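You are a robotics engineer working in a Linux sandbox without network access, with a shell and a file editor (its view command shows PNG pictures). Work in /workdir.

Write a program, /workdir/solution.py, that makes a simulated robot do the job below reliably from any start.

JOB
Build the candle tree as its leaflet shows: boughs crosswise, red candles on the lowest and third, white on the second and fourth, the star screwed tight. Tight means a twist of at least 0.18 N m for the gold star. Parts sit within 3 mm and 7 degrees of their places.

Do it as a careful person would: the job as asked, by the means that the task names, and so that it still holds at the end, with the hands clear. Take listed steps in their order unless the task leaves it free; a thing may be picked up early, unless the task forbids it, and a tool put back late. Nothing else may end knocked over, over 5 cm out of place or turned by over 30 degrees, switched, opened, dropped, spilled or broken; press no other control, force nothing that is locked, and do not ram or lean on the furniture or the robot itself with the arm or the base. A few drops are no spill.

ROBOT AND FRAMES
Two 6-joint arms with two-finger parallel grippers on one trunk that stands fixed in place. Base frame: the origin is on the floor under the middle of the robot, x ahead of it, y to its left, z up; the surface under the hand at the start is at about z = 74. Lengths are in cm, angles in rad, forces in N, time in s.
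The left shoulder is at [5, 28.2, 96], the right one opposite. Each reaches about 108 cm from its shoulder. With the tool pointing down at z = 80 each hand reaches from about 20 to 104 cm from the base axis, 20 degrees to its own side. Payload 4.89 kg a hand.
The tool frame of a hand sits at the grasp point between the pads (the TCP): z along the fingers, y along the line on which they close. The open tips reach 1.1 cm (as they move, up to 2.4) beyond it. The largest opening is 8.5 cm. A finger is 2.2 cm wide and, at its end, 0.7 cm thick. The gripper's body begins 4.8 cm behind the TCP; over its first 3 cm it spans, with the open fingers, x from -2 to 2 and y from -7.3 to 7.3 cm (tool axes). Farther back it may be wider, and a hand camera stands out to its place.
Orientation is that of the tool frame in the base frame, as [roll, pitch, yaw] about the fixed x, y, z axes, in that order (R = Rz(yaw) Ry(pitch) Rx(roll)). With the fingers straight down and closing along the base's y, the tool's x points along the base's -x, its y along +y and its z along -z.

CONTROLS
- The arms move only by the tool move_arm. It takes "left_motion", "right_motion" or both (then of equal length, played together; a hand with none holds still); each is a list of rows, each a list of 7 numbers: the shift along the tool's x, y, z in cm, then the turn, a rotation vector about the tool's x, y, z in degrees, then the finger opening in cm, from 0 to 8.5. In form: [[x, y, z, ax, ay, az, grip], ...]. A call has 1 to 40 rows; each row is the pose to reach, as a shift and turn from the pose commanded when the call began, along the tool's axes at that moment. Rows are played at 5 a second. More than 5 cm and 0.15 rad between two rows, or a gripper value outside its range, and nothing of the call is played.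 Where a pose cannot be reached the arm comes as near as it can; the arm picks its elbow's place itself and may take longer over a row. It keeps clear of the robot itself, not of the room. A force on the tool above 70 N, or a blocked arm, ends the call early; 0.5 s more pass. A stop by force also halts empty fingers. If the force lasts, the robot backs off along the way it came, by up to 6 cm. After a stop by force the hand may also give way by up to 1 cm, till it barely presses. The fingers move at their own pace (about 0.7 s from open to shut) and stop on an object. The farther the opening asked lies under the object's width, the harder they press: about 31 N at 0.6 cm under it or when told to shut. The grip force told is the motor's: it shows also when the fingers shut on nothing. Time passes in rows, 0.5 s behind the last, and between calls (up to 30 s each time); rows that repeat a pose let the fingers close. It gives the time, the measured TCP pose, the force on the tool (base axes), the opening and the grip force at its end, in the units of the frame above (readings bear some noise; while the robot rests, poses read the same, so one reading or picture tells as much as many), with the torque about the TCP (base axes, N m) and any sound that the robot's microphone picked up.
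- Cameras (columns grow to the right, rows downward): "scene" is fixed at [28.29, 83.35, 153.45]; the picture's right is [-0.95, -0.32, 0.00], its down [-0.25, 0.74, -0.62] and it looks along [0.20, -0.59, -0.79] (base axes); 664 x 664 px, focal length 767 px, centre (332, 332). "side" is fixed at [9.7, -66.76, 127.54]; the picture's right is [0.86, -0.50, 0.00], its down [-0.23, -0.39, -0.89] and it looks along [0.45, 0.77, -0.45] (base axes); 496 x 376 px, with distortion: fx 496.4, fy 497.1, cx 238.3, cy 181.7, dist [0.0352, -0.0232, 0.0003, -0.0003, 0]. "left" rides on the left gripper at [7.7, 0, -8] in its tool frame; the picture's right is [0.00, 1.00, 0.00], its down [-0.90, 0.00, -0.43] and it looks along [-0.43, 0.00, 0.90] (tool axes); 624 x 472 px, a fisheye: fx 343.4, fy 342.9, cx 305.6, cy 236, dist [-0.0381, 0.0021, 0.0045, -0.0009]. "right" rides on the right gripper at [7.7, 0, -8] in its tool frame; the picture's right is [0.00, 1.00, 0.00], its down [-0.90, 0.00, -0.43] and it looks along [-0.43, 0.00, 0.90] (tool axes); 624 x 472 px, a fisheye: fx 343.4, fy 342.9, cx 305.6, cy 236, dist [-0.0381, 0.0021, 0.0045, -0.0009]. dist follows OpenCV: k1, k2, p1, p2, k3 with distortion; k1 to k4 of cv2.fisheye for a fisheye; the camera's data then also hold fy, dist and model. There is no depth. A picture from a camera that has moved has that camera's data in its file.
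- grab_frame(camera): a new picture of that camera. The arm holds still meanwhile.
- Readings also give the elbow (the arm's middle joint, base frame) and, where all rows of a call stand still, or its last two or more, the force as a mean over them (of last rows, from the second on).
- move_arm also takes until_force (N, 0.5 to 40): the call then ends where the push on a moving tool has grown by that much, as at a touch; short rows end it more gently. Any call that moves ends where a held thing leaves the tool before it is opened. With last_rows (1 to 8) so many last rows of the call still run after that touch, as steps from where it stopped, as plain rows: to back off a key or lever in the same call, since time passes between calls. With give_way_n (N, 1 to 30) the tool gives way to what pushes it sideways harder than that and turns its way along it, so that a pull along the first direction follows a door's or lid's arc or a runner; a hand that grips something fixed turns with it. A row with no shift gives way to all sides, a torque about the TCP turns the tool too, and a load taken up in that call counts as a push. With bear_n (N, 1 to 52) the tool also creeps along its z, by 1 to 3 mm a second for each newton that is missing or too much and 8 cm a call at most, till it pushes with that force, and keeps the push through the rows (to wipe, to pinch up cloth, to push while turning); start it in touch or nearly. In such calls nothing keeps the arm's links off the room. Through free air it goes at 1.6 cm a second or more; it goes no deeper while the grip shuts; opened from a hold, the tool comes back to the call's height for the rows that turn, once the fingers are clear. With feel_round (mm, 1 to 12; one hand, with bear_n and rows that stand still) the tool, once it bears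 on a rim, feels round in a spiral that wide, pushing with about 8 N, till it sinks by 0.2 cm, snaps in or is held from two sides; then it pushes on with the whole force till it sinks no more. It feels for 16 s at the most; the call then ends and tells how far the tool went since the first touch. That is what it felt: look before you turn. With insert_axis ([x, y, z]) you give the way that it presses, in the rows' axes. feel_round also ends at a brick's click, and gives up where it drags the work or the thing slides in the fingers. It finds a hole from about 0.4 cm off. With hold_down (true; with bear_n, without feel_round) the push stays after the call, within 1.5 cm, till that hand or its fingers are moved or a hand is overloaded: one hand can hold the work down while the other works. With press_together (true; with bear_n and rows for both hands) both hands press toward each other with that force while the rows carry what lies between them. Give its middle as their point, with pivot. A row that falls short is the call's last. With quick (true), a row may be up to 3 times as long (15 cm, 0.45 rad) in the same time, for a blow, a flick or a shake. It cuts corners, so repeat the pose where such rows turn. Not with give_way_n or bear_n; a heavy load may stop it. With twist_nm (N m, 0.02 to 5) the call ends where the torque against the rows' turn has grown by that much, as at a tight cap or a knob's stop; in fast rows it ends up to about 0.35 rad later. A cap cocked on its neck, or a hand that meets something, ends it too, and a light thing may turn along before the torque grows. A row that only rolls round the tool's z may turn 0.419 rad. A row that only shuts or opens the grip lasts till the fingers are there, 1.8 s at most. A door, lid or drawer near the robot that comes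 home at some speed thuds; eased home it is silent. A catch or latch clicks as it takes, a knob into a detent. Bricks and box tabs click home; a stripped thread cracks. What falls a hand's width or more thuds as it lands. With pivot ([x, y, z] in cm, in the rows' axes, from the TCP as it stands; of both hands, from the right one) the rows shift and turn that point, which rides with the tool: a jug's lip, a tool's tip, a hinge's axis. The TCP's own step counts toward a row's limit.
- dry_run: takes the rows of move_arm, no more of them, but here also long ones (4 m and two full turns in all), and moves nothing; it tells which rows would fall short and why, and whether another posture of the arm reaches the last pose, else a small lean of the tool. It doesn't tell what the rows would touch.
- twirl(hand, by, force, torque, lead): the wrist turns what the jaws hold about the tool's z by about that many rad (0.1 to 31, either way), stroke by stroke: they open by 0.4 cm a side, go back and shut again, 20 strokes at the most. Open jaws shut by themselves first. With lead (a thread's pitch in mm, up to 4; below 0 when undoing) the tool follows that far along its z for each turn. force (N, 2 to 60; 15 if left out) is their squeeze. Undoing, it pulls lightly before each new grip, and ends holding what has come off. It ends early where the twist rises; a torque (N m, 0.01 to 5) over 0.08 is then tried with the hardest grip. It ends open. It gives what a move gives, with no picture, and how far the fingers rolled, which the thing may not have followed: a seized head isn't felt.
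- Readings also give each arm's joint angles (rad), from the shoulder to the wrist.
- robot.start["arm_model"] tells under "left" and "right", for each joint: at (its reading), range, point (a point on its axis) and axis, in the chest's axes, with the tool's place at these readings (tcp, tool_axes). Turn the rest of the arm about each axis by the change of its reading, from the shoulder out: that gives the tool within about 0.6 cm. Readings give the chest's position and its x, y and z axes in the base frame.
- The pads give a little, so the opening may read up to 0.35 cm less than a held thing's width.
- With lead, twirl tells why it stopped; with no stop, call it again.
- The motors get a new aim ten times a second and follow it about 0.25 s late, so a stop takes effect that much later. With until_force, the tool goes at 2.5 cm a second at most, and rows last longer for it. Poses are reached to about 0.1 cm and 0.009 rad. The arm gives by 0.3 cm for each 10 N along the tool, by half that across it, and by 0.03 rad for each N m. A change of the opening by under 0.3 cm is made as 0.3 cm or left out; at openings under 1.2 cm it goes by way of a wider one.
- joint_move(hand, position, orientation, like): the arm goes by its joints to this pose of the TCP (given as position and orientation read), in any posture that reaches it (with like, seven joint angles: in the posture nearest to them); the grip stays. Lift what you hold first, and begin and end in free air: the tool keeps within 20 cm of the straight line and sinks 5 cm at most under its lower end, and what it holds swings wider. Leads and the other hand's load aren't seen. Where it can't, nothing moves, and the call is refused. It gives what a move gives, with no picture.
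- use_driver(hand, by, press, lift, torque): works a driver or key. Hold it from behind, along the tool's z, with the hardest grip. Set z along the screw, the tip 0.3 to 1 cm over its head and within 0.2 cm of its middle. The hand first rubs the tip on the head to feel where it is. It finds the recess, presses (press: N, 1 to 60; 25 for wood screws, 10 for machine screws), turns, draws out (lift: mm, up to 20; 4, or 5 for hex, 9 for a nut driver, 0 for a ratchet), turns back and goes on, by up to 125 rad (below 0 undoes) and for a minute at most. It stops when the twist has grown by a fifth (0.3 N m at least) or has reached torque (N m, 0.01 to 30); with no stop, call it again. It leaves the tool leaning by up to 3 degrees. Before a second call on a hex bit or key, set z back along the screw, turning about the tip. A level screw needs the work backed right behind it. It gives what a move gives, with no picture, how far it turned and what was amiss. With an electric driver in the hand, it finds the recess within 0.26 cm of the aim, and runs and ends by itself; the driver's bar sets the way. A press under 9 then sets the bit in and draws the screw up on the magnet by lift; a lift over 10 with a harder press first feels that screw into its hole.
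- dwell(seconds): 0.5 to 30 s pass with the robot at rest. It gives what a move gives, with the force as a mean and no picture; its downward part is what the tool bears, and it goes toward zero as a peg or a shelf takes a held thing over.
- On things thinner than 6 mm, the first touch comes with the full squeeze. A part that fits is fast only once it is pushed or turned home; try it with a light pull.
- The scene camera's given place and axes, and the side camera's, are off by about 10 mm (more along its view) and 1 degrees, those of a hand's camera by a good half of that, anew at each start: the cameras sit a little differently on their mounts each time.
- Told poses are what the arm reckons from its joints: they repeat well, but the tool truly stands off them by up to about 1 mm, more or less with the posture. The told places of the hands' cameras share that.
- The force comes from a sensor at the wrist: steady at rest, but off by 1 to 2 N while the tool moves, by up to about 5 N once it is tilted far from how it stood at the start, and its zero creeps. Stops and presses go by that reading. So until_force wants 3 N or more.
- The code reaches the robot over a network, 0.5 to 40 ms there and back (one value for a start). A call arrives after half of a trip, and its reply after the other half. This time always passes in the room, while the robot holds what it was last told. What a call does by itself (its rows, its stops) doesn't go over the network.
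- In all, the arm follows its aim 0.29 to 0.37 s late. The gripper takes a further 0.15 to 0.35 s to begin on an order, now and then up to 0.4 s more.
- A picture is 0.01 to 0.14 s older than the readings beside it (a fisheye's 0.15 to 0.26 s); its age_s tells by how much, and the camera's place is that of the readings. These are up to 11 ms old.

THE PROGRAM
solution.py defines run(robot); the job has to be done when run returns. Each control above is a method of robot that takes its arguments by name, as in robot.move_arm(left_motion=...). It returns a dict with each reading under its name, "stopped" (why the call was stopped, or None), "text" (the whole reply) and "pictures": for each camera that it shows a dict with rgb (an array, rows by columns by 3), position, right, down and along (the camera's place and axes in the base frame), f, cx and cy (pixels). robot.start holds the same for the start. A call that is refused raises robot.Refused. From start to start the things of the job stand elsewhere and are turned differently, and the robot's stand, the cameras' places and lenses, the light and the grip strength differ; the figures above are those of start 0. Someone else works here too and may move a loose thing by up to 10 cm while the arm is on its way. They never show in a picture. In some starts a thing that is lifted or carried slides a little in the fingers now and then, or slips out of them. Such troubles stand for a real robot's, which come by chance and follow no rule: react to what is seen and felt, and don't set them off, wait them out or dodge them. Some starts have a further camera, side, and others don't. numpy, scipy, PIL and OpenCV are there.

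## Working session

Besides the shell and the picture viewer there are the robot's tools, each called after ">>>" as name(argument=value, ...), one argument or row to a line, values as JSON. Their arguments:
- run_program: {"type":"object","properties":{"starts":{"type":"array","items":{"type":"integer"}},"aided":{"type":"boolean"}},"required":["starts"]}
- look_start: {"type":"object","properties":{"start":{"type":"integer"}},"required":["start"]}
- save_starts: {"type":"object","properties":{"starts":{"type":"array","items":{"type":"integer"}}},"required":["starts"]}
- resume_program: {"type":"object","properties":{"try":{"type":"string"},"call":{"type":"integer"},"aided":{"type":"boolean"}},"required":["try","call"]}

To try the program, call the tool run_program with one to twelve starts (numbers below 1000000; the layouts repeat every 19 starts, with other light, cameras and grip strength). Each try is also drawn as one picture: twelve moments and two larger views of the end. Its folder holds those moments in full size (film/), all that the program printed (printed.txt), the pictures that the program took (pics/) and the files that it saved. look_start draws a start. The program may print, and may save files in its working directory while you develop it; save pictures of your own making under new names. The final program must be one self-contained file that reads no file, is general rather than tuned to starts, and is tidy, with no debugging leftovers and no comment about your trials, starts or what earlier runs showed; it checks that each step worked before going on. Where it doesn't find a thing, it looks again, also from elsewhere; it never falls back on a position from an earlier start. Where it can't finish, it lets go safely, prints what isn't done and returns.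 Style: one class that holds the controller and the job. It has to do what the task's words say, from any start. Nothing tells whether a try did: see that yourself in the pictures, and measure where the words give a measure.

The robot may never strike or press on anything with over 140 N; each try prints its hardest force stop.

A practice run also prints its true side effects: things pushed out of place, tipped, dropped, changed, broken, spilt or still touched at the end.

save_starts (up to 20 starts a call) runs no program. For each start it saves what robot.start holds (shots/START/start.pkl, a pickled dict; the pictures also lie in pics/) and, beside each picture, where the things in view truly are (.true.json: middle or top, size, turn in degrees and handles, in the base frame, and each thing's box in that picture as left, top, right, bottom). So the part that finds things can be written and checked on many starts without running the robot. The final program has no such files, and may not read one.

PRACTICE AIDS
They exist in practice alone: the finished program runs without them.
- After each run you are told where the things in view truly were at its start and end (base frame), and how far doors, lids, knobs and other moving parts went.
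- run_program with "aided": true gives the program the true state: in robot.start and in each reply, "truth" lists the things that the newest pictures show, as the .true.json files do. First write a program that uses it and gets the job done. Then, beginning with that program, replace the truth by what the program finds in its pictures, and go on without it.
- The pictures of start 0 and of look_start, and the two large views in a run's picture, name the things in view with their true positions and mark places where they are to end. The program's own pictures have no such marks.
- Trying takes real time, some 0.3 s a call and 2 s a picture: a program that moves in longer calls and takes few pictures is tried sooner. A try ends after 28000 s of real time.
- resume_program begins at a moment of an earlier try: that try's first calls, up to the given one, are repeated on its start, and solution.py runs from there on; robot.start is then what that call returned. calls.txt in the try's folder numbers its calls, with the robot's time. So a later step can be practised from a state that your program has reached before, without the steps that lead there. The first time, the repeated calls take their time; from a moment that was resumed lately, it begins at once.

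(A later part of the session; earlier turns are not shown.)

```bash
cd /workdir && cat dev/hook.py dev/common.py dev/ed.py dev/rep.py dev/resume.py dev/build.py; ls runs/017_start11 | head -50
```

```text
# ======== development hook ========
import pickle, time, traceback
np.set_printoptions(precision=2, suppress=True, linewidth=220, legacy="1.25")
_L = Record(out=[], views=[], fits=[], t0=time.process_time(), calls=0, job=None)
def _p(*a): _L.out.append(" ".join(f"{x:.2f}" if isinstance(x, (float, np.floating)) else str(x) for x in a))
def _true(job, point, kind=""):
    T = [t for t in job.reading.get("truth", []) if kind in t["name"]]
    if not T: return None
    t = min(T, key=lambda t: norm(np.array(t["centre"]) - (0, 0, 74) - point))
    d = point - t["centre"] + (0, 0, 74)
    return (d, t["yaw"], t["tilt"]) if norm(d) < 3 else None
def _plain(v):
    if isinstance(v, list): return [(p.name, p.pose, p.last_seen, p.host and p.host.name, p.seat) for p in v]
    return v.astype(np.float16) if isinstance(v, np.ndarray) else None if isinstance(v, Record) else v
class _Counted:
    def __init__(self, robot): self._robot = robot
    def __getattr__(self, name):
        thing = getattr(self._robot, name)
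        if name in ("start", "Refused"): return thing
        def call(**k):
            _L.calls += 1
            return thing(**k)
        return call
def DBG(tag, *a):
    if tag == "move":
        job, hand, goal, err, opt = a; r = job.reading; _L.job = job
        heard = [l for l in r["text"].split("\n") if "heard" in l]
        _p("    mv", hand[0], f"t{r['clock']:.0f}", goal[:3, 3], "e", err, "F", r[hand + "_ft_force"], "w", r[hand + "_width"], str(r["stopped"] or "")[:40], *heard)
        if heard: _p("HEARD", *heard)
    elif tag == "look":
        job, v = a; v.number = len(_L.views); v.truth = job.reading.get("truth"); _L.views.append(v); _p("    look", v.number)
    elif tag == "fit":
        part, pose, views, res, others, floor = a
        if len(views) <= 3:
            _L.fits.append((part.name, pose, [v.number for v in views], res, [(o.name, o.pose) for o in others], floor))
            _p("    fit", len(_L.fits) - 1, part.name, [v.number for v in views], as_vector(inv(pose) @ res.pose), res.score, res.marks)
    elif tag in ("cand", "bough"): _p("    " + tag, *a)
    elif tag == "  twist": _p(tag, *a[:2], _true(a[2], middle(a[2].stand), "stand"))
    elif tag == "dry":
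        if "in reach" not in a[0]: _p("dry", a[0][:200])
    elif tag == "tree":
        job, r = a; t = _true(job, middle(placed(job.stand, r.pose)), "stand")
        _p("  tree", (r.pose - job.stand.pose)[:2, 3], r.score, "true", t and t[0][:2])
    elif tag == "stock":
        job, scene = a
        _p("stock", [p.name for p in job.missing()], f"cpu {time.process_time() - _L.t0:.0f}")
        for p in job.things(): _p("    ", p.name, middle(p), round(lean(p.pose)), _true(job, middle(p)))
        f = lambda H: np.where((H < 0)[..., None], 90, cv2.applyColorMap(np.uint8(np.sqrt(np.clip(H, 0, 30) / 30) * 255), cv2.COLORMAP_TURBO))
        cv2.imwrite(f"map{len(_L.views)}.png", np.vstack([f(scene.measured), f(job.maps()[..., 0])]))
    elif tag == "post":
        job, = a; t = _true(job, middle(job.stand), "stand"); _p("post", job.stand.pose[:2, 3], bearing(job.stand.pose[:, 0]), t and (t[0], round(wrap(bearing(job.stand.pose[:, 0]) - t[1], 90), 1)))
    elif tag == "closed":
        job, hand, part = a; _p("closed", part.name, _true(job, middle(part)), job.force(hand), job.reading[hand + "_finger_force"])
    elif tag == "held":
        job, hand, d, res = a; _p("held", d, res.score, "true", _true(job, middle(placed(job.held[hand].part, res.pose))))
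    elif tag == "planted":
        job, hand = a[:2]; _p("planted", *a[2:], [t["tilt"] for t in job.reading.get("truth", []) if "bough" in t["name"]])
    elif tag == "added":
        job, part = a; pickle.dump({k: _plain(v) for k, v in vars(job).items() if k not in ("robot", "reading", "setbacks", "boughs", "candles")}, open(f"snap{len(job.tree) - 1}_{_L.calls}.pkl", "wb")); _p("ADDED", part.name, _true(job, middle(part), part.kind), "stand", _true(job, middle(job.stand), "stand"), f"t {job.reading['clock']:.0f} cpu {time.process_time() - _L.t0:.0f}")
    else: _p(tag, *a)
_run, _print = run, print
def print(*a): _print(*a); _p("PRINT", *a)
def run(robot):
    try: _run(_Counted(robot))
    except Exception: print(traceback.format_exc()[-1500:])
    open("log.txt", "w").write("\n".join(_L.out) + "\n")
    V = []
    for v in _L.views:
        d = {k: x for k, x in vars(v).items() if k not in ("maps", "free", "rgb", "loads")}
        d["jpg"] = cv2.imencode(".jpg", v.rgb, [cv2.IMWRITE_JPEG_QUALITY, 97, cv2.IMWRITE_JPEG_SAMPLING_FACTOR, cv2.IMWRITE_JPEG_SAMPLING_FACTOR_444])[1].tobytes(); d["loads"] = [(o.name, o.pose) for o in v.loads]; V.append(d)
    j = _L.job
    pickle.dump(dict(views=V, fits=_L.fits, relief=j.relief.astype(np.float16), clutter=j.clutter.astype(np.float16), tree=[(p.name, p.pose) for p in j.tree], loose=[(p.name, p.pose) for p in j.loose]), open("dbg.pkl", "wb"))
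import sys,os,pickle,time,json; sys.path.insert(0,'/workdir/dev')
os.system('cd /workdir && python dev/build.py')
from sol import *
from mont import mont
np.set_printoptions(precision=2,suppress=True,linewidth=200)
def tool_of(read,h):
    T=shift(*read[h+'_position']); T[:3,:3]=Rotation.from_euler('xyz',read[h+'_orientation']).as_matrix(); return T
def old_mount(m):
    return motion(np.r_[m[:3],-np.degrees(m[3:6])])
def load_log(folder,mounts=None):
    V=[]
    for l in pickle.load(open(folder+'/log.pkl','rb')):
        h=l['hand']
        if h not in HANDS: continue
        v=make_view(l['pic'],h,tool_of(l['read'],h),l['read'][h+'_width']); v.told=shift(z=-74)@v.told; v.tool=shift(z=-74)@v.tool; v.truth=l['read'].get('truth'); v.tag=l['tag']; v.read=l['read']
        set_mount(v,old_mount(mounts[h]) if mounts else np.eye(4)); V.append(v)
    return V
def survey(s):
    C=pickle.load(open('/workdir/dev/cal008.pkl','rb'))
    return load_log(f'/workdir/runs/008_start{s}',{h:C[s,h] for h in HANDS})
def bgr(v): return v.rgb[...,::-1].copy()
def prep(V):
    for h in HANDS:
        W=[v for v in V if v.hand==h]
        if W:
            t=table_tint(W[:12])
            for v in W: v.tint=t; v.maps={}
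    return V
def draw(v,part,pose,others=(),floor=-1,size=None,im=None,col=(255,0,255),out=400):
    P,N,C=visible_edges(v,placed(part,pose),list(others),floor)
    if len(P)==0: return np.zeros((out,out,3),np.uint8)
    px=project(v,apply(pose,P)); c=(px.min(0)+px.max(0))/2; size=size or max(np.ptp(px,axis=0).max()*1.15+16,60)
    k=out/size; M=np.array([[k,0,out/2-k*c[0]],[0,k,out/2-k*c[1]]])
    im=cv2.warpAffine(bgr(v),M,(out,out),flags=cv2.INTER_CUBIC)
    for p in px@M[:,:2].T+M[:,2]: cv2.circle(im,tuple(np.round(p*8).astype(int).tolist()),8,col,-1,cv2.LINE_AA,3)
    return im
def part_named(n):
    return make_stand() if n=='stand' else make_bead() if n=='bead' else make_star() if n=='star' else make_candle(n.split()[0]) if 'candle' in n else make_bough(int(n.split()[0]),n.split()[0]!='10')
part_named=functools.lru_cache(None)(part_named)
def load_dbg(folder):
    D=pickle.load(open('/workdir/runs/'+folder+'/dbg.pkl','rb')); V=[]
    for d in D['views']:
        v=Record(**d); v.rgb=cv2.imdecode(np.frombuffer(d['jpg'],np.uint8),1); v.maps={}; v.loads=[placed(part_named(n),p) for n,p in d['loads']]
        set_mount(v,inv(v.told)@v.pose); V.append(v)
    F=[Record(name=n,part=part_named(n),pose=p,views=[V[i] for i in vs],res=r,others=[placed(part_named(a),b) for a,b in o],floor=fl) for n,p,vs,r,o,fl in D['fits']]
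    return Record(views=V,fits=F,D=D)
def truth_of(v,name):
    T=[t for t in v.truth or [] if name in t['name']]
    return np.array(T[0]['centre'])-(0,0,74) if T else None
class Refused(Exception): pass
def job_from(snap,start=0):
    class R:
        class Refused(Exception): pass
    R.start=pickle.load(open(f'/workdir/shots/{start}/start.pkl','rb'))
    J=TreeBuilder(R); S=pickle.load(open('/workdir/runs/'+snap,'rb')); pool=[J.stand]+J.loose; S.pop('setbacks',0); S.pop('arms',0)
    for k,v in S.items():
        if isinstance(v,list):
            parts=[]
            for name,pose,seen,host,seat in v:
                p=pool.pop([q.name for q in pool].index(name)); p.pose,p.last_seen,p.host,p.seat=pose,seen,host,seat; parts.append(p)
            setattr(J,k,parts)
        elif isinstance(v,np.ndarray): setattr(J,k,v.astype(getattr(J,k).dtype))
        elif v is not None: setattr(J,k,v)
    for p in J.tree+J.loose: p.host=p.host and [q for q in J.tree if q.name==p.host][0]
    return J
import re
class F:
    def __init__(self,p): self.p='/workdir/src/'+p; self.s=open(self.p).read()
    def sub(self,a,b,cnt=1):
        assert self.s.count(a)>=1, a
        self.s=self.s.replace(a,b,cnt)
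    def method(self,name,new):
        m=re.search(r'    def %s\(.*?(?=\n    def |\n    # ----|\n\ndef run)'%name,self.s,re.S); assert m,name
        self.s=self.s[:m.start()]+(new.strip('\n')+'\n' if new else '')+self.s[m.end()+(0 if new else 1):]
    def func(self,name,new):
        m=re.search(r'^def %s\(.*?(?=\n\n(?:def |@|# ---)|\Z)'%name,self.s,re.S|re.M); assert m,name
        self.s=self.s[:m.start()]+new.strip('\n')+'\n'+self.s[m.end():]
    def save(self): open(self.p,'w').write(self.s)
import sys,glob,re,numpy as np
def nums(l): return [float(x) for x in re.findall(r'-?\d+\.?\d*',l)]
for d in sorted(sum([glob.glob(f'/workdir/runs/{a}*') for a in sys.argv[1:]],[])):
    try: L=open(d+'/log.txt').read().replace('array','').splitlines()
    except OSError: print(d,'no log'); continue
    out=[]; low={}; last=''; n=0; cur=''; tw=[]
    def lo(k,v): low[k]=min(low.get(k,9),v)
    for l in L:
        w=l.split()
        if not w or ' = ' in l: continue
        if w[0]=='ADDED': n+=1; last=l[l.rfind(' t '):]
        elif w[0]=='plan':
            cur=' '.join(w[1:3]); m=re.search(r"', (-?[\d.]+),",l)
            if not m or float(m.group(1))>3.2: out.append(f'#{n} '+l[:l.find(', [')][:50])
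        elif w[0] in('PRINT','aside','HEARD','moved'): out.append(f'#{n} '+l[:110].replace('PRINT Trying again: ','!'))
        elif w[0]=='stock' and not l.startswith('stock []'): out.append(f'#{n} '+l[:80])
        elif w[0]=='dry': out.append(f'#{n} dry')
        elif l.startswith('thread False'): out.append(f'#{n} snag {w[2]}')
        elif w[0]=='thread': lo('push',-np.hypot(*nums(l)[1:3]).round(1))
        elif w[0]=='seated' and abs(nums(l)[0])>0.15: out.append(f'#{n} '+l[:20])
        elif w[0]=='planted' and nums(l)[5]>0.4: out.append(f'#{n} rise {nums(l)[5]}')
        elif w[0]=='locate': lo('loc.'+(w[1] if 'bough' not in l else 'bough'),nums(l)[-3]); lo('newest',nums(l)[-1])
        elif w[0]=='tree':
            x=nums(l); lo('tree',x[2])
            if len(x)>3: lo('treeerr',-np.hypot(*x[3:5]).round(2))
        elif w[0]=='bough': lo('bough',nums(l)[-2])
        elif w[0]=='held':
            x=nums(l); lo('held',x[6])
            if max(map(abs,x[:3]))>0.2 or max(map(abs,x[3:6]))>2: out.append(f'#{n} slid {x[:6]}')
        elif w[0]=='pass': lo('pass',nums(l)[-1])
        elif w[0]=='sits':
            x=nums(l)[-8:]; lo('sits',x[6])
            if max(map(abs,x[:3]))>0.22 or max(map(abs,x[3:5]))>3 or x[6]<0.6: out.append(f'#{n} '+l[:75])
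        elif l.startswith('star down'): out.append(f'star {nums(l)[3]}')
        elif w[0]=='twist': tw.append(nums(l)[0])
    ded=[]
    for o in out:
        if ded and ded[-1][0]==o: ded[-1][1]+=1
        else: ded.append([o,1])
    print('==',d.split('/')[-1],n,last,'twist',len(tw),tw[-3:]); print('  ',' '.join(f'{k}={abs(v)}' for k,v in low.items()))
    print('  ',re.sub(' +',' ','; '.join(o+(f' x{c}' if c>1 else '') for o,c in ded[:30])))
"""usage: resume.py snapfile [extra.py...]  -> solution.py that goes on from that snapshot"""
import sys,zlib,base64,os
blob=base64.b64encode(zlib.compress(open(sys.argv[1],'rb').read(),9)).decode()
open('/workdir/dev/_r.py','w').write('''
import zlib, base64
_S = pickle.loads(zlib.decompress(base64.b64decode("%s")))
def _prepare(self):
    pool = [self.stand] + self.loose; _S.pop('setbacks', 0); _S.pop('arms', 0)
    for k, v in _S.items():
        if isinstance(v, list):
            parts = []
            for name, pose, seen, host, seat in v:
                p = pool.pop([q.name for q in pool].index(name)); p.pose, p.last_seen, p.host, p.seat = pose, seen, host, seat; parts.append(p)
            setattr(self, k, parts)
        elif isinstance(v, np.ndarray): setattr(self, k, v.astype(getattr(self, k).dtype))
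        elif v is not None: setattr(self, k, v)
    for p in self.tree + self.loose: p.host = p.host and [q for q in self.tree if q.name == p.host][0]
    _L.done = list(self.tree[1:]); _L.job = self
    if "_tamper" in globals(): _tamper(self)
    return True
TreeBuilder.prepare = _prepare
_add = TreeBuilder.add
TreeBuilder.add = lambda self, *a: _L.done.pop(0) if _L.done else _add(self, *a)
''' % blob)
os.system('cd /workdir && python dev/build.py dev dev/_r.py '+' '.join(sys.argv[2:]))
import glob,sys,re
src='\n\n\n'.join(open(f).read().strip('\n') for f in sorted(glob.glob('/workdir/src/*.py')))+'\n'
open('/workdir/dev/sol.py','w').write(src+'\n\ndef DBG(*a): pass\n')
mode=sys.argv[1] if len(sys.argv)>1 else ''
if mode=='dev': open('/workdir/solution.py','w').write(src+open('/workdir/dev/hook.py').read()+''.join(open(f).read() for f in sys.argv[2:]))
if mode=='final': open('/workdir/solution.py','w').write(''.join(l for l in src.splitlines(True) if not l.strip().startswith('DBG(')))
calls.txt
dbg.pkl
film
film.png
log.txt
map23.png
pics
printed.txt
snap10_375.pkl
snap11_423.pkl
snap12_448.pkl
snap13_473.pkl
snap14_497.pkl
snap15_523.pkl
snap1_143.pkl
snap2_169.pkl
snap3_195.pkl
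snap4_221.pkl
snap5_248.pkl
snap6_273.pkl
snap7_299.pkl
snap8_325.pkl
snap9_350.pkl
solution.py
```

```bash
cd /workdir && grep -n "stopped on its way" runs/017_start11/log.txt | head -3; n=$(grep -n "stopped on its way" runs/017_start11/log.txt | head -1 | cut -d: -f1); sed -n "$((n-14)),$((n+16))p" runs/017_start11/log.txt | cut -c1-330
```

```text
874:PRINT Trying again: the right hand was stopped on its way.
877:PRINT Trying again: the right hand was stopped on its way.
880:PRINT Trying again: the right hand was stopped on its way.
    fit 194 14 cm bough [112] [-0.    0.02 -0.   -0.11 -0.24  0.  ] 0.98 1.00
    bough [-0.    0.02 -0.   -0.11 -0.24  0.  ] 0.98 1.00
planted [0. 0. 0.] [ 0.03  0.03  0.19  0.42 -0.13  0.15] [0, 0, 0, 0]
    mv r t872 [56.3  14.66 20.17] e [-0.02  0.02 -0.02 -0.25 -0.03 -0.15] F [0.0, -0.1, 0.6] w 2.56 
    mv r t873 [56.3  14.66 24.17] e [-0.01 -0.01 -0.04 -0.25 -0.14 -0.15] F [0.2, -0.3, 0.0] w 2.56 
    look 113
    fit 195 14 cm bough [113] [-0.02  0.05 -0.01 -0.12 -0.28 -0.01] 0.98 1.00
    bough [-0.02  0.05 -0.01 -0.12 -0.28 -0.01] 0.98 1.00
    fit 196 white candle [113] [ 0.01 -0.02  0.12  0.31  0.5  -0.02] 1.00 0.00
sits white candle [ 0.01 -0.02  0.12  0.31  0.5  -0.02] 1.00 0.00
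ADDED white candle (array([ 0.15,  0.2 , -0.06]), 78.0, 0) stand (array([0.11, 0.09, 0.05]), 167.0, 0) t 874 cpu 90
plan white candle 24 ('right', 5.36, [array([ 95.05,  -9.78,   5.91,   2.86, -21.87,  14.73]), array([ 67.  ,  11.88,  19.93,  20.15, -14.97, 105.36])])
    mv r t876 [56.31 14.66 28.1 ] e [-0.    0.01  0.   -0.18 -0.11 -0.11] F [0.1, -0.1, 0.6] w 2.56 
    mv r t879 [97.95 -9.   15.91] e [ -0.1    4.4  -12.16   0.47   2.26   3.59] F [-4.7, -0.4, 0.9] w 2.96 stopped in row 13 (right hand): the forc
PRINT Trying again: the right hand was stopped on its way.
plan white candle 24 ('right', 5.36, [array([ 95.05,  -9.78,   5.91,   2.86, -21.87,  14.73]), array([ 67.  ,  11.88,  19.93,  20.15, -14.97, 105.36])])
    mv r t880 [97.95 -9.   15.91] e [  0.06   3.95 -11.18   1.11   0.28   3.28] F [-8.6, -2.4, -0.5] w 3.00 stopped in row 4 (right hand): the force
PRINT Trying again: the right hand was stopped on its way.
plan white candle 24 ('right', 5.43, [array([ 95.04,  -9.65,   5.91,  -0.02, -22.  ,  -0.08]), array([ 67.  ,  11.88,  19.93,  20.15, -14.97, 105.36])])
    mv r t882 [98.04 -9.65 15.91] e [  0.95   2.93 -10.82  -2.6   -0.69  -8.21] F [-7.6, -2.2, 0.5] w 3.08 stopped in row 4 (right hand): the force
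PRINT Trying again: the right hand was stopped on its way.
plan white candle 24 ('right', 5.42, [array([ 95.05,  -9.78,   5.91,   2.86, -21.87,  14.73]), array([ 67.12,  11.93,  19.93,  23.03, -12.71, 120.08])])
    mv r t884 [97.95 -9.   15.91] e [ 0.41  3.01 -9.67  2.86 -2.08  3.96] F [-9.9, -1.8, 1.9] w 3.16 stopped in row 4 (right hand): the force
PRINT Trying again: the right hand was stopped on its way.
plan white candle 24 ('right', 5.45, [array([ 95.1 ,  -9.89,   5.91,   5.74, -21.5 ,  29.55]), array([ 67.12,  11.93,  19.93,  23.03, -12.71, 120.08])])
    mv r t886 [97.7  -8.4  15.91] e [-0.19  3.02 -9.19  7.32 -2.78 13.26] F [-7.6, -1.7, 0.2] w 2.88 stopped in row 4 (right hand): the force
PRINT Trying again: the right hand was stopped on its way.
plan white candle 24 ('right', 5.82, [array([  95.28,  -10.07,    5.91,   23.01,   13.26, -118.35]), array([ 67.  ,  11.88,  19.93,  13.83,  18.61, -72.27])])
    mv r t890 [ 92.27 -15.26  15.91] e [  5.37  -2.78  -3.   -10.89  -6.66 -65.52] F [-6.8, -1.1, 1.8] w 2.88 stopped in row 16 (right hand): the forc
PRINT Trying again: the right hand was stopped on its way.
plan white candle 24 ('right', 5.43, [array([ 95.04,  -9.65,   5.91,  -0.02, -22.  ,  -0.08]), array([ 67.  ,  11.88,  19.93,  20.15, -14.97, 105.36])])
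```

View /workdir/runs/017_start11/film.png

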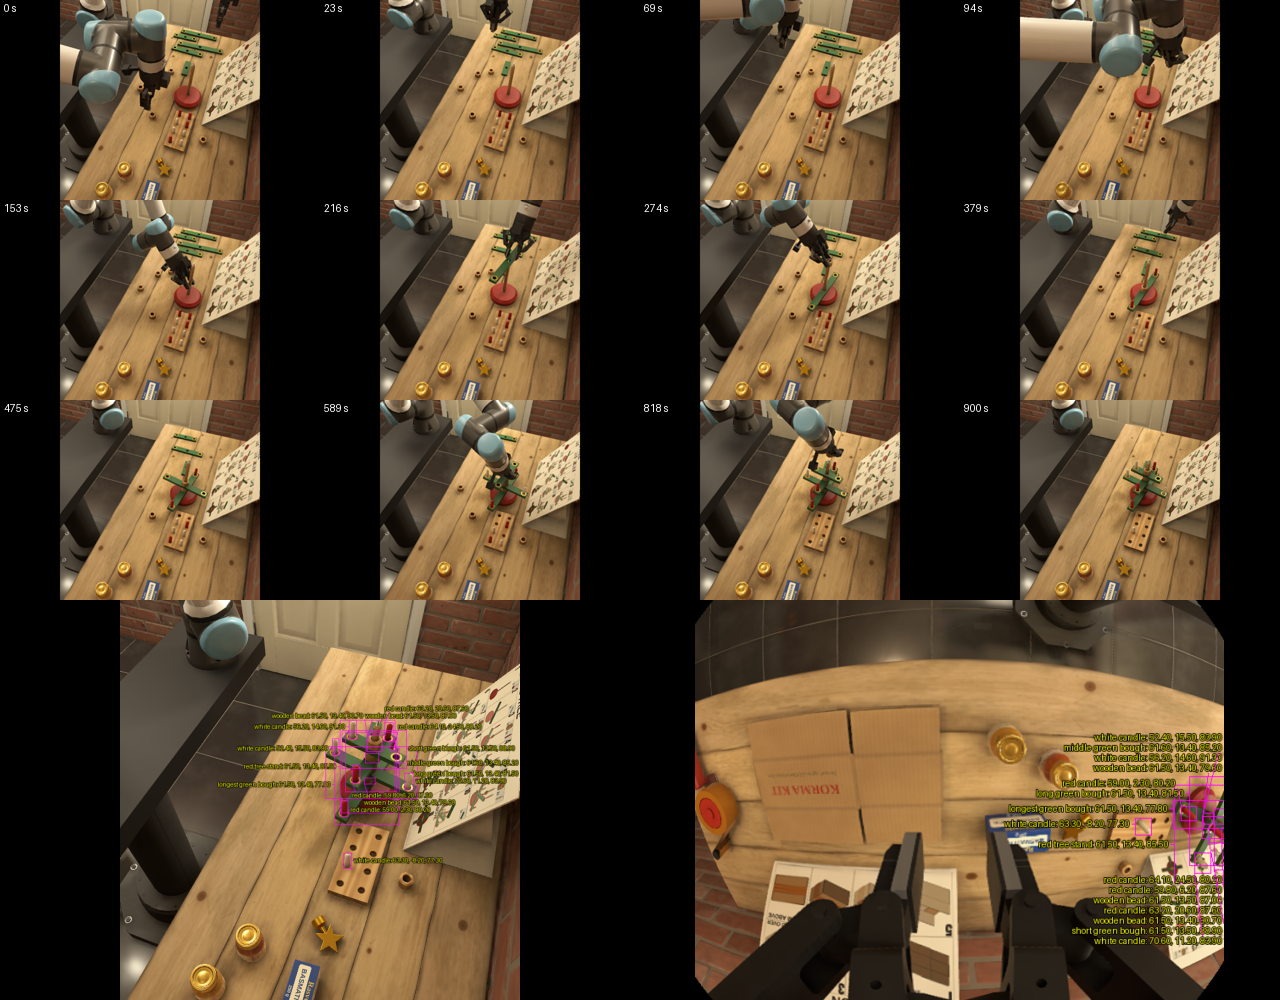

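View /workdir/runs/017_start11/map23.png

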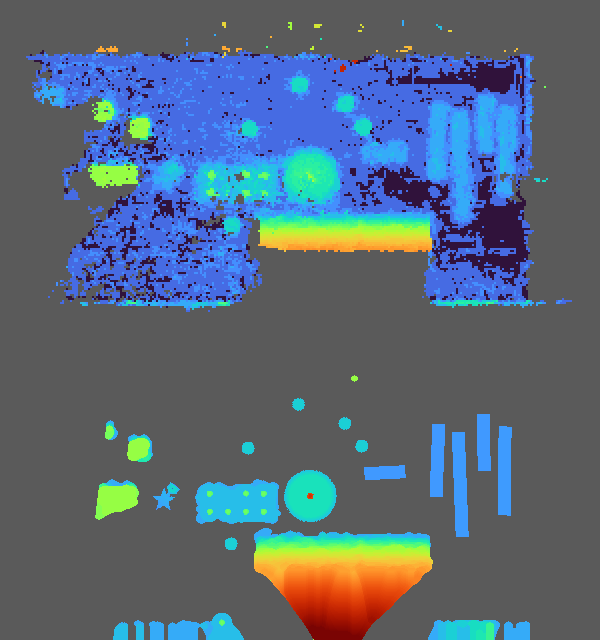

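```bash
cd /workdir && grep -n -A22 "^stock" runs/017_start11/log.txt | cut -c1-160; grep "cand white" runs/017_start11/log.txt
```

```text
98:stock [] cpu 42
99-     stand [63.87 12.43 11.55] 0 (array([0.07, 0.03, 0.05]), 167.0, 0)
100-     26 cm bough [60.98 49.93  0.6 ] 0 (array([0.08, 0.03, 0.  ]), 2.0, 0)
101-     22 cm bough [57.62 61.03  0.6 ] 0 (array([0.02, 0.03, 0.  ]), -1.0, 0)
102-     18 cm bough [54.99 44.23  0.6 ] 0 (array([ 0.09,  0.03, -0.  ]), -2.0, 0)
103-     14 cm bough [50.53 55.84  0.6 ] 0 (array([ 0.03,  0.04, -0.  ]), 1.0, 0)
104-     10 cm bough [58.06 31.1   0.6 ] 0 None
105-     star [ 64.28 -23.67   1.17] 97 None
106-     red candle [67.79  0.82  3.25] 0 (array([ 0.09,  0.02, -0.05]), 90.0, 0)
107-     white candle [67.81 -8.12  3.25] 0 (array([ 0.11,  0.08, -0.05]), 90.0, 0)
108-     red candle [ 63.33 -12.69   3.25] 0 (array([ 0.13,  0.01, -0.05]), 90.0, 0)
109-     white candle [63.23 -3.62  3.25] 0 (array([ 0.03,  0.08, -0.05]), 90.0, 0)
110-     red candle [63.3   0.81  3.25] 0 (array([ 0.1 ,  0.01, -0.05]), 90.0, 0)
111-     white candle [ 67.8  -12.63   3.25] 0 (array([ 0.1 ,  0.07, -0.05]), 90.0, 0)
112-     red candle [67.8  -3.66  3.25] 0 (array([ 0.1 ,  0.04, -0.05]), 90.0, 0)
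113-     white candle [95.52 -9.65  3.25] 0 None
114-     bead [75.84 -7.35  1.25] 0 None
115-     bead [40.98  9.54  1.25] 0 (array([0.08, 0.04, 0.05]), 104.0, 0)
116-     bead [51.89 -3.11  1.25] 0 (array([-0.01,  0.09,  0.05]), 141.0, 0)
117-     bead [51.39 25.33  1.25] 0 (array([-0.01,  0.03,  0.05]), 94.0, 0)
118-     bead [45.78 21.08  1.25] 0 None
119-    mv r t128 [ 44. -48.  38.] e [-0.05 -0.02 -0.01 -0.21  0.23 -0.21] F [0.1, 0.4, -0.2] w 0.00 
120-    mv l t133 [71.57 12.43 30.1 ] e [-0.06  0.11  0.01  0.09 -0.11  0.09] F [-0.4, -0.1, -0.7] w 0.00 
    cand white candle True [ 67.75 -12.5 ] (0.86, 0.0)
    cand white candle True [63.25 -3.5 ] (0.9, 0.0)
    cand white candle True [67.75 -8.  ] (0.93, 0.0)
    cand white candle True [ 96.  -32.5] (0.54, 0.0)
    cand white candle True [95.5  57.75] (0.46, 0.0)
    cand white candle True [95.5 -9.5] (0.75, 0.0)
    cand white candle True [74.    0.75] (0.44, 0.0)
```

```bash
cd /workdir && f=runs/017_start15/log.txt; n=$(grep -n "stopped on its way" $f | head -1 | cut -d: -f1); sed -n "$((n-16)),$((n+6))p" $f | cut -c1-360; echo ------; n=$(grep -n "does not go down" $f | head -1 | cut -d: -f1); sed -n "$((n-38)),$((n+60))p" $f | grep -v "fit " | cut -c1-200
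```

```text
    look 42
    fit 48 red candle [41, 42] [ 0.01 -0.02  0.11 -0.53  0.11 -0.46] 0.94 0.00
    fit 49 red candle [41, 42] [ 0.02  0.01  0.   -0.   -0.   -0.13] 0.96 0.00
    fit 50 red candle [42] [-0.02  0.01  0.    0.02  0.29 -0.01] 0.95 0.00
locate red candle 0.96 0.00 0.95
    mv l t292 [52.33  9.46  5.91] e [ 0.01 -0.02 -0.04  0.03 -0.17  0.16] F [0.5, -0.9, 1.1] w 2.97 
    mv l t293 [52.33  9.46  5.91] e [ 0.01 -0.02 -0.04  0.03 -0.17  0.16] F [0.5, -0.9, 1.1] w 1.28 
closed red candle (array([ 0.06, -0.  , -0.05]), 55.0, 1) [ 0.5 -0.9  1.1] 24.00
    mv l t295 [52.33  9.46  9.21] e [-0.01 -0.03 -0.    0.03 -0.17  0.16] F [0.3, -0.6, 0.8] w 1.28 
    mv l t302 [28.51 44.72 14.15] e [ 0.02 -0.01 -0.01 -0.15  0.29  0.16] F [0.0, 0.1, 0.6] w 1.28 
    look 43
    fit 51 stand [43] [ 0.05  0.   -0.    0.    0.   -0.  ] 0.75 0.00
  tree [-0.05  0.02] 0.75 true [-0.11  0.14]
    fit 52 26 cm bough [43] [-0.08 -0.04 -0.03  0.16  0.54 -0.4 ] 0.97 1.00
    bough [-0.08 -0.04 -0.03  0.16  0.54 -0.4 ] 0.97 1.00
    mv l t304 [24.76 40.18 11.41] e [ 0.13  0.01 -2.75 -0.    0.17 -0.22] F [0.2, -0.2, 0.2] w 1.28 
PRINT Trying again: the left hand was stopped on its way.
    mv l t306 [29.76 43.53 14.01] e [-0.   -0.05 -0.03 -0.06 -0.17  0.06] F [-0.1, -1.1, 0.7] w 1.28 
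    look 44
    fit 53 stand [44] [-0.02 -0.02 -0.    0.   -0.   -0.  ] 0.89 0.00
  tree [0.03 0.01] 0.89 true [-0.08  0.15]
    fit 54 26 cm bough [44] [-0.01  0.   -0.02  0.13  0.07  0.  ] 0.97 1.00
    bough [-0.01  0.   -0.02  0.13  0.07  0.  ] 0.97 1.00
------
locate 18 cm bough 0.91 1.00 0.90
    mv l t555 [51.61 50.69  2.9 ] e [-0.03  0.04  0.02  0.03 -0.08 -0.01] F [-0.4, 0.2, 0.1] w 4.64 
    mv l t557 [51.61 50.69  2.9 ] e [-0.03  0.04  0.03  0.03 -0.08 -0.01] F [-0.2, -0.1, 0.0] w 2.99 
closed 18 cm bough (array([0.06, 0.1 , 0.  ]), 45.0, 0) [-0.2 -0.1  0. ] 23.60
    mv l t559 [51.61 50.69  6.2 ] e [ 0.02  0.06  0.02  0.03 -0.08 -0.01] F [-0.3, 0.0, -0.1] w 2.99 
    mv l t564 [42.48 36.92 28.48] e [-0.08 -0.05 -0.03 -0.15  0.03  0.29] F [-0.5, -0.3, 0.4] w 2.99 
    look 72
held [ 0.02  0.05  0.14  0.01 -1.16 -0.06] 0.97 true (array([-0.26, -0.01,  0.17]), 155.0, 0)
  tree [-0.09 -0.  ] 0.89 true [-0.1   0.07]
    mv l t567 [40.29 32.45 26.76] e [ 0.01 -0.07 -0.04 -0.36 -0.04 -0.22] F [-0.3, -0.3, 0.5] w 2.99 
    mv l t570 [40.29 32.45 23.26] e [-0.02  0.01 -0.12 -0.1  -0.56 -0.05] F [-1.9, -0.6, 2.1] w 2.99 
thread True 20.58 [-1.6 -0.3  1.6] [0. 0.] 0.06
    mv l t572 [40.24 32.44 21.96] e [-0.11  0.01 -0.59 -0.09 -0.04  0.07] F [-3.1, 0.9, 2.0] w 2.99 stopped in row 6 (left hand): the force 
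    mv l t574 [40.24 32.44 22.36] e [-0.03  0.01 -0.19 -0.09 -0.16  0.07] F [-4.1, -0.9, 4.2] w 2.99 
thread False 19.70 [-3.8 -0.6  3.7] [-0.05 -0.01] 0.02
    mv l t575 [40.16 32.42 23.16] e [ 0.04 -0.05 -0.02 -0.1   0.07 -0.05] F [-0.2, -0.4, -0.4] w 2.99 
    mv l t576 [40.16 32.42 21.96] e [-0.04 -0.03 -0.59  0.03  0.02  0.07] F [-0.3, -0.2, 2.2] w 2.99 stopped in row 5 (left hand): the force 
    mv l t578 [40.16 32.42 22.35] e [ 0.01 -0.03 -0.21  0.03  0.02  0.07] F [3.7, -1.8, 3.1] w 2.99 
thread False 19.69 [ 4.  -1.5  2.6] [-0.13 -0.02] -0.04
    mv l t579 [40.24 32.4  23.15] e [-0.07 -0.05 -0.05 -0.09 -0.1   0.07] F [0.0, -0.2, 0.3] w 2.99 
    mv l t580 [40.24 32.4  21.96] e [-0.13 -0.03 -0.57  0.01 -0.04 -0.05] F [-0.4, -0.3, 1.9] w 2.99 stopped in row 5 (left hand): the force 
    mv l t581 [40.24 32.4  22.35] e [-0.07 -0.03 -0.19  0.01 -0.04 -0.05] F [-1.0, -0.3, 3.6] w 2.99 
thread False 19.69 [-0.7  0.   3.1] [-0.05 -0.05] 0.01
    mv l t583 [40.24 32.4  23.15] e [-0.02 -0.03 -0.01 -0.09 -0.04  0.07] F [-0.1, -0.5, 0.1] w 2.99 
    mv l t584 [40.24 32.4  21.96] e [-0.1  -0.04 -0.58 -0.04 -0.1  -0.05] F [-0.6, 0.0, 1.5] w 2.99 stopped in row 5 (left hand): the force 
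    mv l t586 [40.24 32.4  22.36] e [-0.04 -0.04 -0.17 -0.04 -0.1  -0.05] F [-0.9, 0.0, 3.3] w 2.99 
thread False 19.70 [-0.6  0.3  2.8] [-0.05 -0.05] 0.10
    mv l t587 [40.24 32.4  23.16] e [-0.02 -0.04 -0.02 -0.09 -0.04  0.07] F [0.1, -0.1, -0.4] w 2.99 
    mv l t588 [40.24 32.4  21.96] e [-0.12 -0.03 -0.58  0.01 -0.1  -0.05] F [-0.8, -0.2, 2.2] w 2.99 stopped in row 5 (left hand): the force 
    mv l t590 [40.24 32.4  22.36] e [-0.07 -0.02 -0.19  0.08  0.02 -0.05] F [2.3, 0.9, 3.2] w 2.99 
thread False 19.70 [2.6 1.2 2.7] [-0.05 -0.05] 0.02
    mv l t591 [40.31 32.43 23.16] e [-0.09  0.04 -0.03  0.01  0.02 -0.05] F [-0.3, -1.0, 0.4] w 2.99 
seated False 9.74 [ 0.  -0.7 -0.1]
    mv l t594 [40.31 32.43 28.46] e [-0.09  0.05 -0.01  0.01  0.02 -0.05] F [0.1, -0.1, 0.1] w 2.99 
PRINT Trying again: the 18 cm bough does not go down the post.
    mv l t599 [29.48  1.41  6.86] e [ 0.    0.    0.09 -0.05 -0.16 -0.14] F [-0.4, -0.1, -0.5] w 2.99 
    mv l t602 [29.48  1.42  3.46] e [-0.01  0.01  0.04 -0.04 -0.12 -0.1 ] F [-0.4, 0.2, 0.1] w 2.99 
    mv l t603 [29.48  1.42  2.66] e [-0.11 -0.   -0.44 -0.04 -0.01 -0.1 ] F [-0.3, 0.1, 0.4] w 2.99 stopped in row 6 (left hand): the force 
    mv l t605 [29.48  1.42  3.06] e [-0.05 -0.   -0.04 -0.03 -0.   -0.08] F [-0.6, 0.0, 0.2] w 4.25 
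    mv l t606 [29.48  1.42  7.06] e [-0.03  0.01 -0.04 -0.03 -0.   -0.08] F [-0.4, -0.1, 0.3] w 4.25 
    mv l t610 [42.4  34.97 30.1 ] e [-0.05 -0.05 -0.08  0.09 -0.11  0.09] F [-0.3, 0.2, -0.1] w 4.25 
    look 73
  tree [0.11 0.01] 0.94 true [0.01 0.08]
    mv l t613 [43.71 34.98 25.1 ] e [-0.06 -0.06 -0.08 -0.03 -0.    0.09] F [-0.4, -0.2, 0.0] w 4.25 
    look 74
    mv l t615 [41.91 36.02 25.1 ] e [ 0.02 -0.04 -0.03 -0.03 -0.11  0.09] F [-0.3, 0.1, 0.7] w 4.25 
    look 75
    mv l t616 [41.91 33.94 25.1 ] e [-0.01 -0.02 -0.03 -0.09 -0.11  0.09] F [-0.4, 0.4, 0.2] w 4.25 
    look 76
post [34.79 35.  ] 155.43 (array([-0.01,  0.1 ,  0.05]), -0.6)
plan 18 cm bough 22 ('left', 1.55, [array([ 30.92,   4.68,   3.15,  17.14, -26.67,  63.77]), array([ 37.15,  33.92,  13.5 ,  40.38,  -8.79, 150.72])])
    mv l t622 [41.91 33.94 28.1 ] e [-0.   -0.01  0.01  0.06 -0.09  0.07] F [-0.6, 0.3, 0.3] w 4.25 
    mv l t626 [33.43 10.14 13.15] e [-0.01 -0.03 -0.02 -0.04 -0.04  0.04] F [-0.8, -1.0, 0.0] w 4.64 
    look 77
locate 18 cm bough 0.84 1.00 0.85
    mv l t628 [30.94  4.77 12.9 ] e [ 0.01 -0.01  0.02 -0.04 -0.31 -0.03] F [0.2, -0.1, -0.5] w 4.64 
    mv l t631 [30.94  4.77  6.9 ] e [ 0.02 -0.04  0.02 -0.04 -0.08 -0.03] F [-0.6, -0.8, 0.4] w 4.64 
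    look 78
locate 18 cm bough 0.79 0.96 0.84
    mv l t635 [30.94  4.77  2.9 ] e [ 0.   -0.06 -0.03 -0.02 -0.08 -0.  ] F [-0.6, -0.5, -0.3] w 4.64 
    mv l t637 [30.94  4.77  2.9 ] e [ 0.   -0.05 -0.04 -0.02 -0.08 -0.  ] F [-0.4, -0.7, -0.3] w 2.99 
closed 18 cm bough (array([0.04, 0.17, 0.  ]), 67.0, 0) [-0.4 -0.7 -0.3] 23.70
    mv l t639 [30.94  4.77  6.2 ] e [-0.02 -0.01  0.03 -0.02 -0.08 -0.  ] F [-0.5, -0.5, -1.2] w 2.99 
    mv l t645 [39.25 38.46 28.54] e [ 0.04  0.01  0.07  0.03 -0.08  0.01] F [0.0, -1.1, 1.4] w 2.99 
    look 79
held [-0.05  0.05  0.14  0.01 -0.19 -0.11] 0.93 true (array([-0.21, -0.04,  0.07]), 155.0, 0)
  tree [-0.14 -0.09] 0.88 true [-0.15  0.01]
    mv l t648 [37.01 33.89 26.71] e [ 0.07 -0.   -0.01  0.03 -0.21  0.12] F [-0.1, -1.3, 1.8] w 2.99 
    mv l t652 [37.01 33.89 23.21] e [ 0.03  0.01 -0.01  0.03 -0.21  0.12] F [-0.2, -1.6, 1.7] w 2.99 
thread True 20.40 [-0.1 -0.3 -0.1] [0. 0.] -0.06
    mv l t654 [37.01 33.89 21.91] e [ 0.   -0.01  0.03  0.03 -0.21  0.12] F [-0.4, -1.2, 1.7] w 2.99 
thread True 19.08 [-0.3  0.1 -0.1] [0. 0.] -0.09
    mv l t656 [37.01 33.89 16.81] e [0.   0.01 0.04 0.01 0.19 0.12] F [-0.2, -0.9, 1.2] w 2.99 
```

```bash
cd /workdir && f=runs/017_start16/log.txt; n=$(grep -n "in the way" $f | head -1 | cut -d: -f1); sed -n "$((n-48)),$((n+16))p" $f | grep -v "cand " | cut -c1-220
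```

```text
    mv r t978 [ 49.55 -32.7   12.85] e [ 0.02  0.03  0.   -0.09 -0.    0.06] F [-1.2, 0.4, 0.0] w 4.56 
    look 117
    fit 217 bead [117] [-0.05  0.03 -0.94 -2.67  2.52  0.12] 0.75 0.87
    fit 218 bead [117] [-0.   -0.   -0.02 -0.08 -0.03 -0.  ] 0.74 0.83
locate bead 0.75 0.87 0.74
    mv r t980 [ 43.61 -32.6   11.9 ] e [-0.01  0.01  0.01 -0.07 -0.22  0.24] F [-0.7, -0.2, 0.1] w 4.56 
    mv r t983 [ 43.61 -32.6    5.9 ] e [-0.03 -0.    0.02 -0.06 -0.11  0.12] F [-1.2, 0.0, 0.1] w 4.56 
    look 118
    fit 219 bead [117, 118] [-0.02 -0.08  0.19 -1.76  1.    1.46] 0.52 0.66
    fit 220 bead [118] [ 0.22 -0.03  0.18  0.1   0.28  0.  ] 0.54 0.77
locate bead 0.52 0.66 0.54
    mv r t987 [ 43.65 -32.58   2.08] e [-0.06 -0.03 -0.35  0.03 -0.23  0.1 ] F [-0.9, 0.3, 0.7] w 4.56 stopped in row 8 (right hand): the force
    mv r t989 [ 43.68 -32.57   8.9 ] e [ 0.07 -0.01 -0.03  0.02 -0.17  0.08] F [-1.5, -0.3, -0.3] w 4.56 
    mv r t992 [ 48.14 -32.58  32.75] e [-0.06  0.06 -0.02  0.11 -0.15 -0.09] F [-1.3, 0.3, -0.8] w 0.00 
    look 119
    mv r t994 [ 56.44 -32.58  31.82] e [-0.03  0.03  0.07  0.12  0.33 -0.09] F [-1.1, 0.2, 0.0] w 0.00 
    look 120
    mv r t997 [ 52.31 -23.92  32.25] e [-0.04  0.05 -0.05 -0.04  0.18 -0.2 ] F [-1.2, 0.0, 0.2] w 0.00 
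    look 121
    mv r t1000 [ 43.92 -23.92  33.32] e [-0.09 -0.04  0.03  0.1  -0.02 -0.09] F [-1.1, 0.4, -0.5] w 0.00 
    look 122
    mv r t1002 [ 39.65 -32.58  33.95] e [-0.01  0.07 -0.02 -0.21  0.05 -0.09] F [-1.4, -0.1, -0.2] w 0.00 
    look 123
    mv r t1005 [ 43.92 -41.24  33.32] e [ 0.04 -0.06  0.01 -0.08  0.21 -0.09] F [-1.1, 0.9, -0.1] w 0.00 
    look 124
    mv r t1008 [ 52.31 -41.24  32.25] e [ 0.05 -0.01 -0.02  0.34 -0.05 -0.09] F [-1.6, 0.3, -0.8] w 0.00 
    look 125
stock [] cpu 95
     stand [53.54 10.63 11.55] 0 (array([-0.06,  0.03,  0.05]), -2.0, 0)
     26 cm bough [53.54 10.59  3.85] 1 (array([-0.06, -0.01,  0.05]), 89.0, 0)
     bead [53.54 10.63  5.65] 0 (array([-0.06,  0.03,  1.85]), 89.0, 0)
     red candle [53.34 -0.81  6.19] 1 (array([-0.06, -0.01, -0.01]), 133.0, 0)
     red candle [53.82 21.98  6.22] 1 (array([ 0.02, -0.02,  0.02]), 133.0, 0)
     22 cm bough [53.54 10.65  7.53] 0 (array([-0.06,  0.05,  0.03]), 179.0, 0)
     bead [53.54 10.63  9.35] 0 (array([-0.06,  0.03,  1.85]), 179.0, 0)
     white candle [44.14 10.77  9.88] 0 (array([-0.06,  0.07, -0.02]), -136.0, 0)
     white candle [62.94 10.51  9.88] 0 (array([-0.06,  0.01, -0.02]), 43.0, 0)
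     18 cm bough [53.52 10.56 11.17] 0 (array([-0.08, -0.04, -0.03]), 89.0, 0)
     bead [53.54 10.63 13.05] 0 (array([-0.06, -0.07,  0.05]), 65.0, 0)
     red candle [53.36  3.15 13.48] 0 (array([-0.04, -0.05, -0.12]), 178.0, 0)
     red candle [53.69 17.94 13.57] 0 (array([-0.01,  0.04, -0.03]), 178.0, 0)
     14 cm bough [53.55 10.65 14.86] 0 (array([-0.05,  0.05, -0.04]), -1.0, 0)
     bead [53.54 10.63 16.75] 0 (array([-0.06,  0.03,  0.05]), -41.0, 0)
     white candle [48.16 10.74 17.24] 0 (array([ 0.06,  0.04, -0.06]), 147.0, 0)
     white candle [58.96 10.57 17.18] 0 (array([-0.04,  0.07, -0.12]), 117.0, 0)
     10 cm bough [53.54 10.63 18.6 ] 0 (array([-0.06,  0.03,  1.9 ]), -41.0, 0)
     star [ 36.53 -24.73   1.1 ] 96 None
     bead [ 43.5  -32.77   1.25] 0 (array([-0.1 ,  0.03,  0.05]), 160.0, 0)
PRINT Trying again: something is in the way of the right hand.
plan bead 72 ('right', 0.51, [array([ 43.5 , -32.77,   2.85,  -0.  ,  -0.  ,   1.58]), array([53.54, 10.63, 22.05,  0.  ,  0.  , -1.59])])
    mv r t1018 [ 49.5  -32.61  12.85] e [-0.03 -0.01 -0.02  0.09  0.11  0.06] F [-1.1, 0.4, -0.3] w 4.56 
    look 126
    fit 221 bead [126] [ 0.02 -0.04 -0.01 -2.22 -0.25  0.13] 0.81 0.99
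    fit 222 bead [126] [-0.01  0.03 -0.   -0.   -0.    0.07] 0.79 0.98
    fit 223 bead [126] [ 0.   -0.   -0.   -0.1  -0.04  0.  ] 0.79 0.98
locate bead 0.79 0.98 0.79
    mv r t1020 [ 43.51 -32.73  12.85] e [-0.01 -0.03  0.02  0.09 -0.11  0.27] F [-0.9, -0.4, -0.6] w 4.56 
    mv r t1023 [ 43.51 -32.73   6.85] e [-0.04 -0.03 -0.02  0.09  0.11 -0.19] F [-1.1, 0.0, -0.3] w 4.56 
    look 127
    fit 224 bead [126, 127] [ 0.05 -0.08 -0.08 -1.45 -1.03 -0.77] 0.79 0.98
    fit 225 bead [126, 127] [-0.04  0.01 -0.   -0.   -0.    0.4 ] 0.78 0.97
    fit 226 bead [127] [ 0.   -0.01 -0.01 -0.14 -0.39  0.02] 0.81 1.00
locate bead 0.78 0.97 0.81
    mv r t1027 [ 43.5  -32.76   2.85] e [-0.01  0.05 -0.03  0.15  0.11 -0.09] F [-1.3, -0.1, -0.1] w 4.56 
    mv r t1028 [ 43.5  -32.76   2.85] e [-0.01  0.05 -0.03  0.15  0.11 -0.09] F [-1.5, -0.2, -0.4] w 2.97 
```

```bash
cd /workdir && grep -n "^post" runs/017_start15/log.txt; grep -n "^plan 18" runs/017_start15/log.txt; grep "^thread" runs/017_start15/log.txt | awk '{printf "%s | ", $0} END {print ""}' | sed 's/thread //g' | cut -c1-2500; ls runs/017_start15/film; grep -c . runs/017_start15/calls.txt; grep -h "^thread False" runs/01[0-7]*/log.txt | awk '{print $3}' | sort -n | tr '\n' ' '
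```

```text
144:post [34.78 34.97] 65.20 (array([-0.02,  0.07,  0.05]), 0.2)
621:post [34.79 35.  ] 155.43 (array([-0.01,  0.1 ,  0.05]), -0.6)
543:plan 18 cm bough 6 ('left', 2.79, [array([51.62, 50.62,  2.9 ,  3.97, -9.6 , 45.18]), array([ 40.42,  32.37,  13.5 ,  13.53,  -2.98, 154.67])])
622:plan 18 cm bough 22 ('left', 1.55, [array([ 30.92,   4.68,   3.15,  17.14, -26.67,  63.77]), array([ 37.15,  33.92,  13.5 ,  40.38,  -8.79, 150.72])])
True 20.42 [0.1 0.  0.5] [0. 0.] -0.03 | True 19.17 [0.5 0.5 0.2] [0. 0.] 0.00 | True 14.02 [-0.4  0.   0.8] [0. 0.] -0.01 | True 8.00 [-2.2 -1.   1.3] [0. 0.] 0.04 | True 3.78 [ 0.1 -0.6  0.1] [-0.07 -0.03] -0.01 | True 20.36 [0.4 0.5 0. ] [0. 0.] -0.03 | True 19.10 [ 0.5  0.  -0.2] [0. 0.] -0.01 | True 13.94 [ 0.3 -0.1  0.1] [0. 0.] -0.05 | True 7.96 [ 1.  -0.2  0. ] [0. 0.] 0.00 | True 4.91 [ 0.1  0.4 -0.2] [0. 0.] -0.05 | True 20.48 [-1.  -3.7  1.7] [0. 0.] 0.03 | True 19.16 [ 0.7 -0.6  0.1] [-0.02 -0.08] 0.07 | True 14.06 [ 0.2 -1.3  0.4] [-0.02 -0.08] 0.04 | True 8.05 [-0.5 -0.1 -0.4] [-0.01 -0.12] 0.04 | True 7.49 [0.  0.2 0.2] [-0.01 -0.12] 0.03 | True 20.38 [ 0.1 -0.5 -0.1] [0. 0.] 0.18 | True 19.10 [ 0.3 -0.3 -0.2] [0. 0.] 0.20 | True 14.02 [0.2 0.  0.2] [0. 0.] 0.16 | True 8.69 [-0.2  0.2  0.3] [0. 0.] 0.13 | True 20.58 [-1.6 -0.3  1.6] [0. 0.] 0.06 | False 19.70 [-3.8 -0.6  3.7] [-0.05 -0.01] 0.02 | False 19.69 [ 4.  -1.5  2.6] [-0.13 -0.02] -0.04 | False 19.69 [-0.7  0.   3.1] [-0.05 -0.05] 0.01 | False 19.70 [-0.6  0.3  2.8] [-0.05 -0.05] 0.10 | False 19.70 [2.6 1.2 2.7] [-0.05 -0.05] 0.02 | True 20.40 [-0.1 -0.3 -0.1] [0. 0.] -0.06 | True 19.08 [-0.3  0.1 -0.1] [0. 0.] -0.09 | True 13.95 [-0.1  0.4 -0.6] [0. 0.] -0.04 | True 11.18 [-0.2  0.  -0.5] [0. 0.] -0.07 | True 20.39 [-0.1  0.8  0.1] [0. 0.] 0.10 | True 19.11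 [-0.1  0.2  0. ] [0. 0.] 0.05 | True 13.98 [0.2 0.3 0. ] [0. 0.] 0.07 | True 12.46 [0.  0.2 0.3] [0. 0.] 0.06 | True 20.41 [-1.8 -4.6  2.2] [0. 0.] 0.05 | True 19.14 [-0.3 -0.5  0.8] [-0.03 -0.07] 0.04 | True 14.85 [-0.6 -0.6  0.8] [-0.03 -0.07] 0.04 | True 20.41 [ 0.8 -0.2 -0.7] [0. 0.] 0.24 | True 19.12 [-0.2 -0.5 -0.8] [0. 0.] 0.17 | True 16.14 [ 0.3 -0.4 -0.2] [0. 0.] 0.21 | True 20.38 [ 0.  -0.3  0.4] [0. 0.] -0.06 | True 19.09 [ 0.1 -0.3  0.2] [0. 0.] -0.10 | True 18.59 [ 0.  -0.2 -0.1] [0. 0.] -0.09 | True 20.47 [-0.2 -0.4 -0.6] [0. 0.] 0.11 | True 19.82 [-0.4  0.1  0. ] [0. 0.] 0.12 | 
00_0s.png
01_38s.png
02_81s.png
03_158s.png
04_223s.png
05_309s.png
06_476s.png
07_665s.png
08_866s.png
09_1014s.png
10_1187s.png
11_1342s.png
742
4.32 4.39 4.45 4.69 4.72 4.76 5.22 19.69 19.69 19.69 19.70 19.70 19.70 19.80 19.80 19.82 19.84 20.12 20.14 20.16 20.17 20.19 20.20 20.20 20.21 20.22 20.24 20.26 20.27 20.28 20.30 20.30 20.34 20.35 20.37 20.40 21.00 21.03 21.03 21.05 21.06 21.07 21.08 21.10 21.10 21.19 21.20 21.25 21.26 21.27 21.29 21.29 21.31 21.32 21.33 21.35 21.38 21.40 21.51 21.55 21.55 21.56 21.56 21.57 
```

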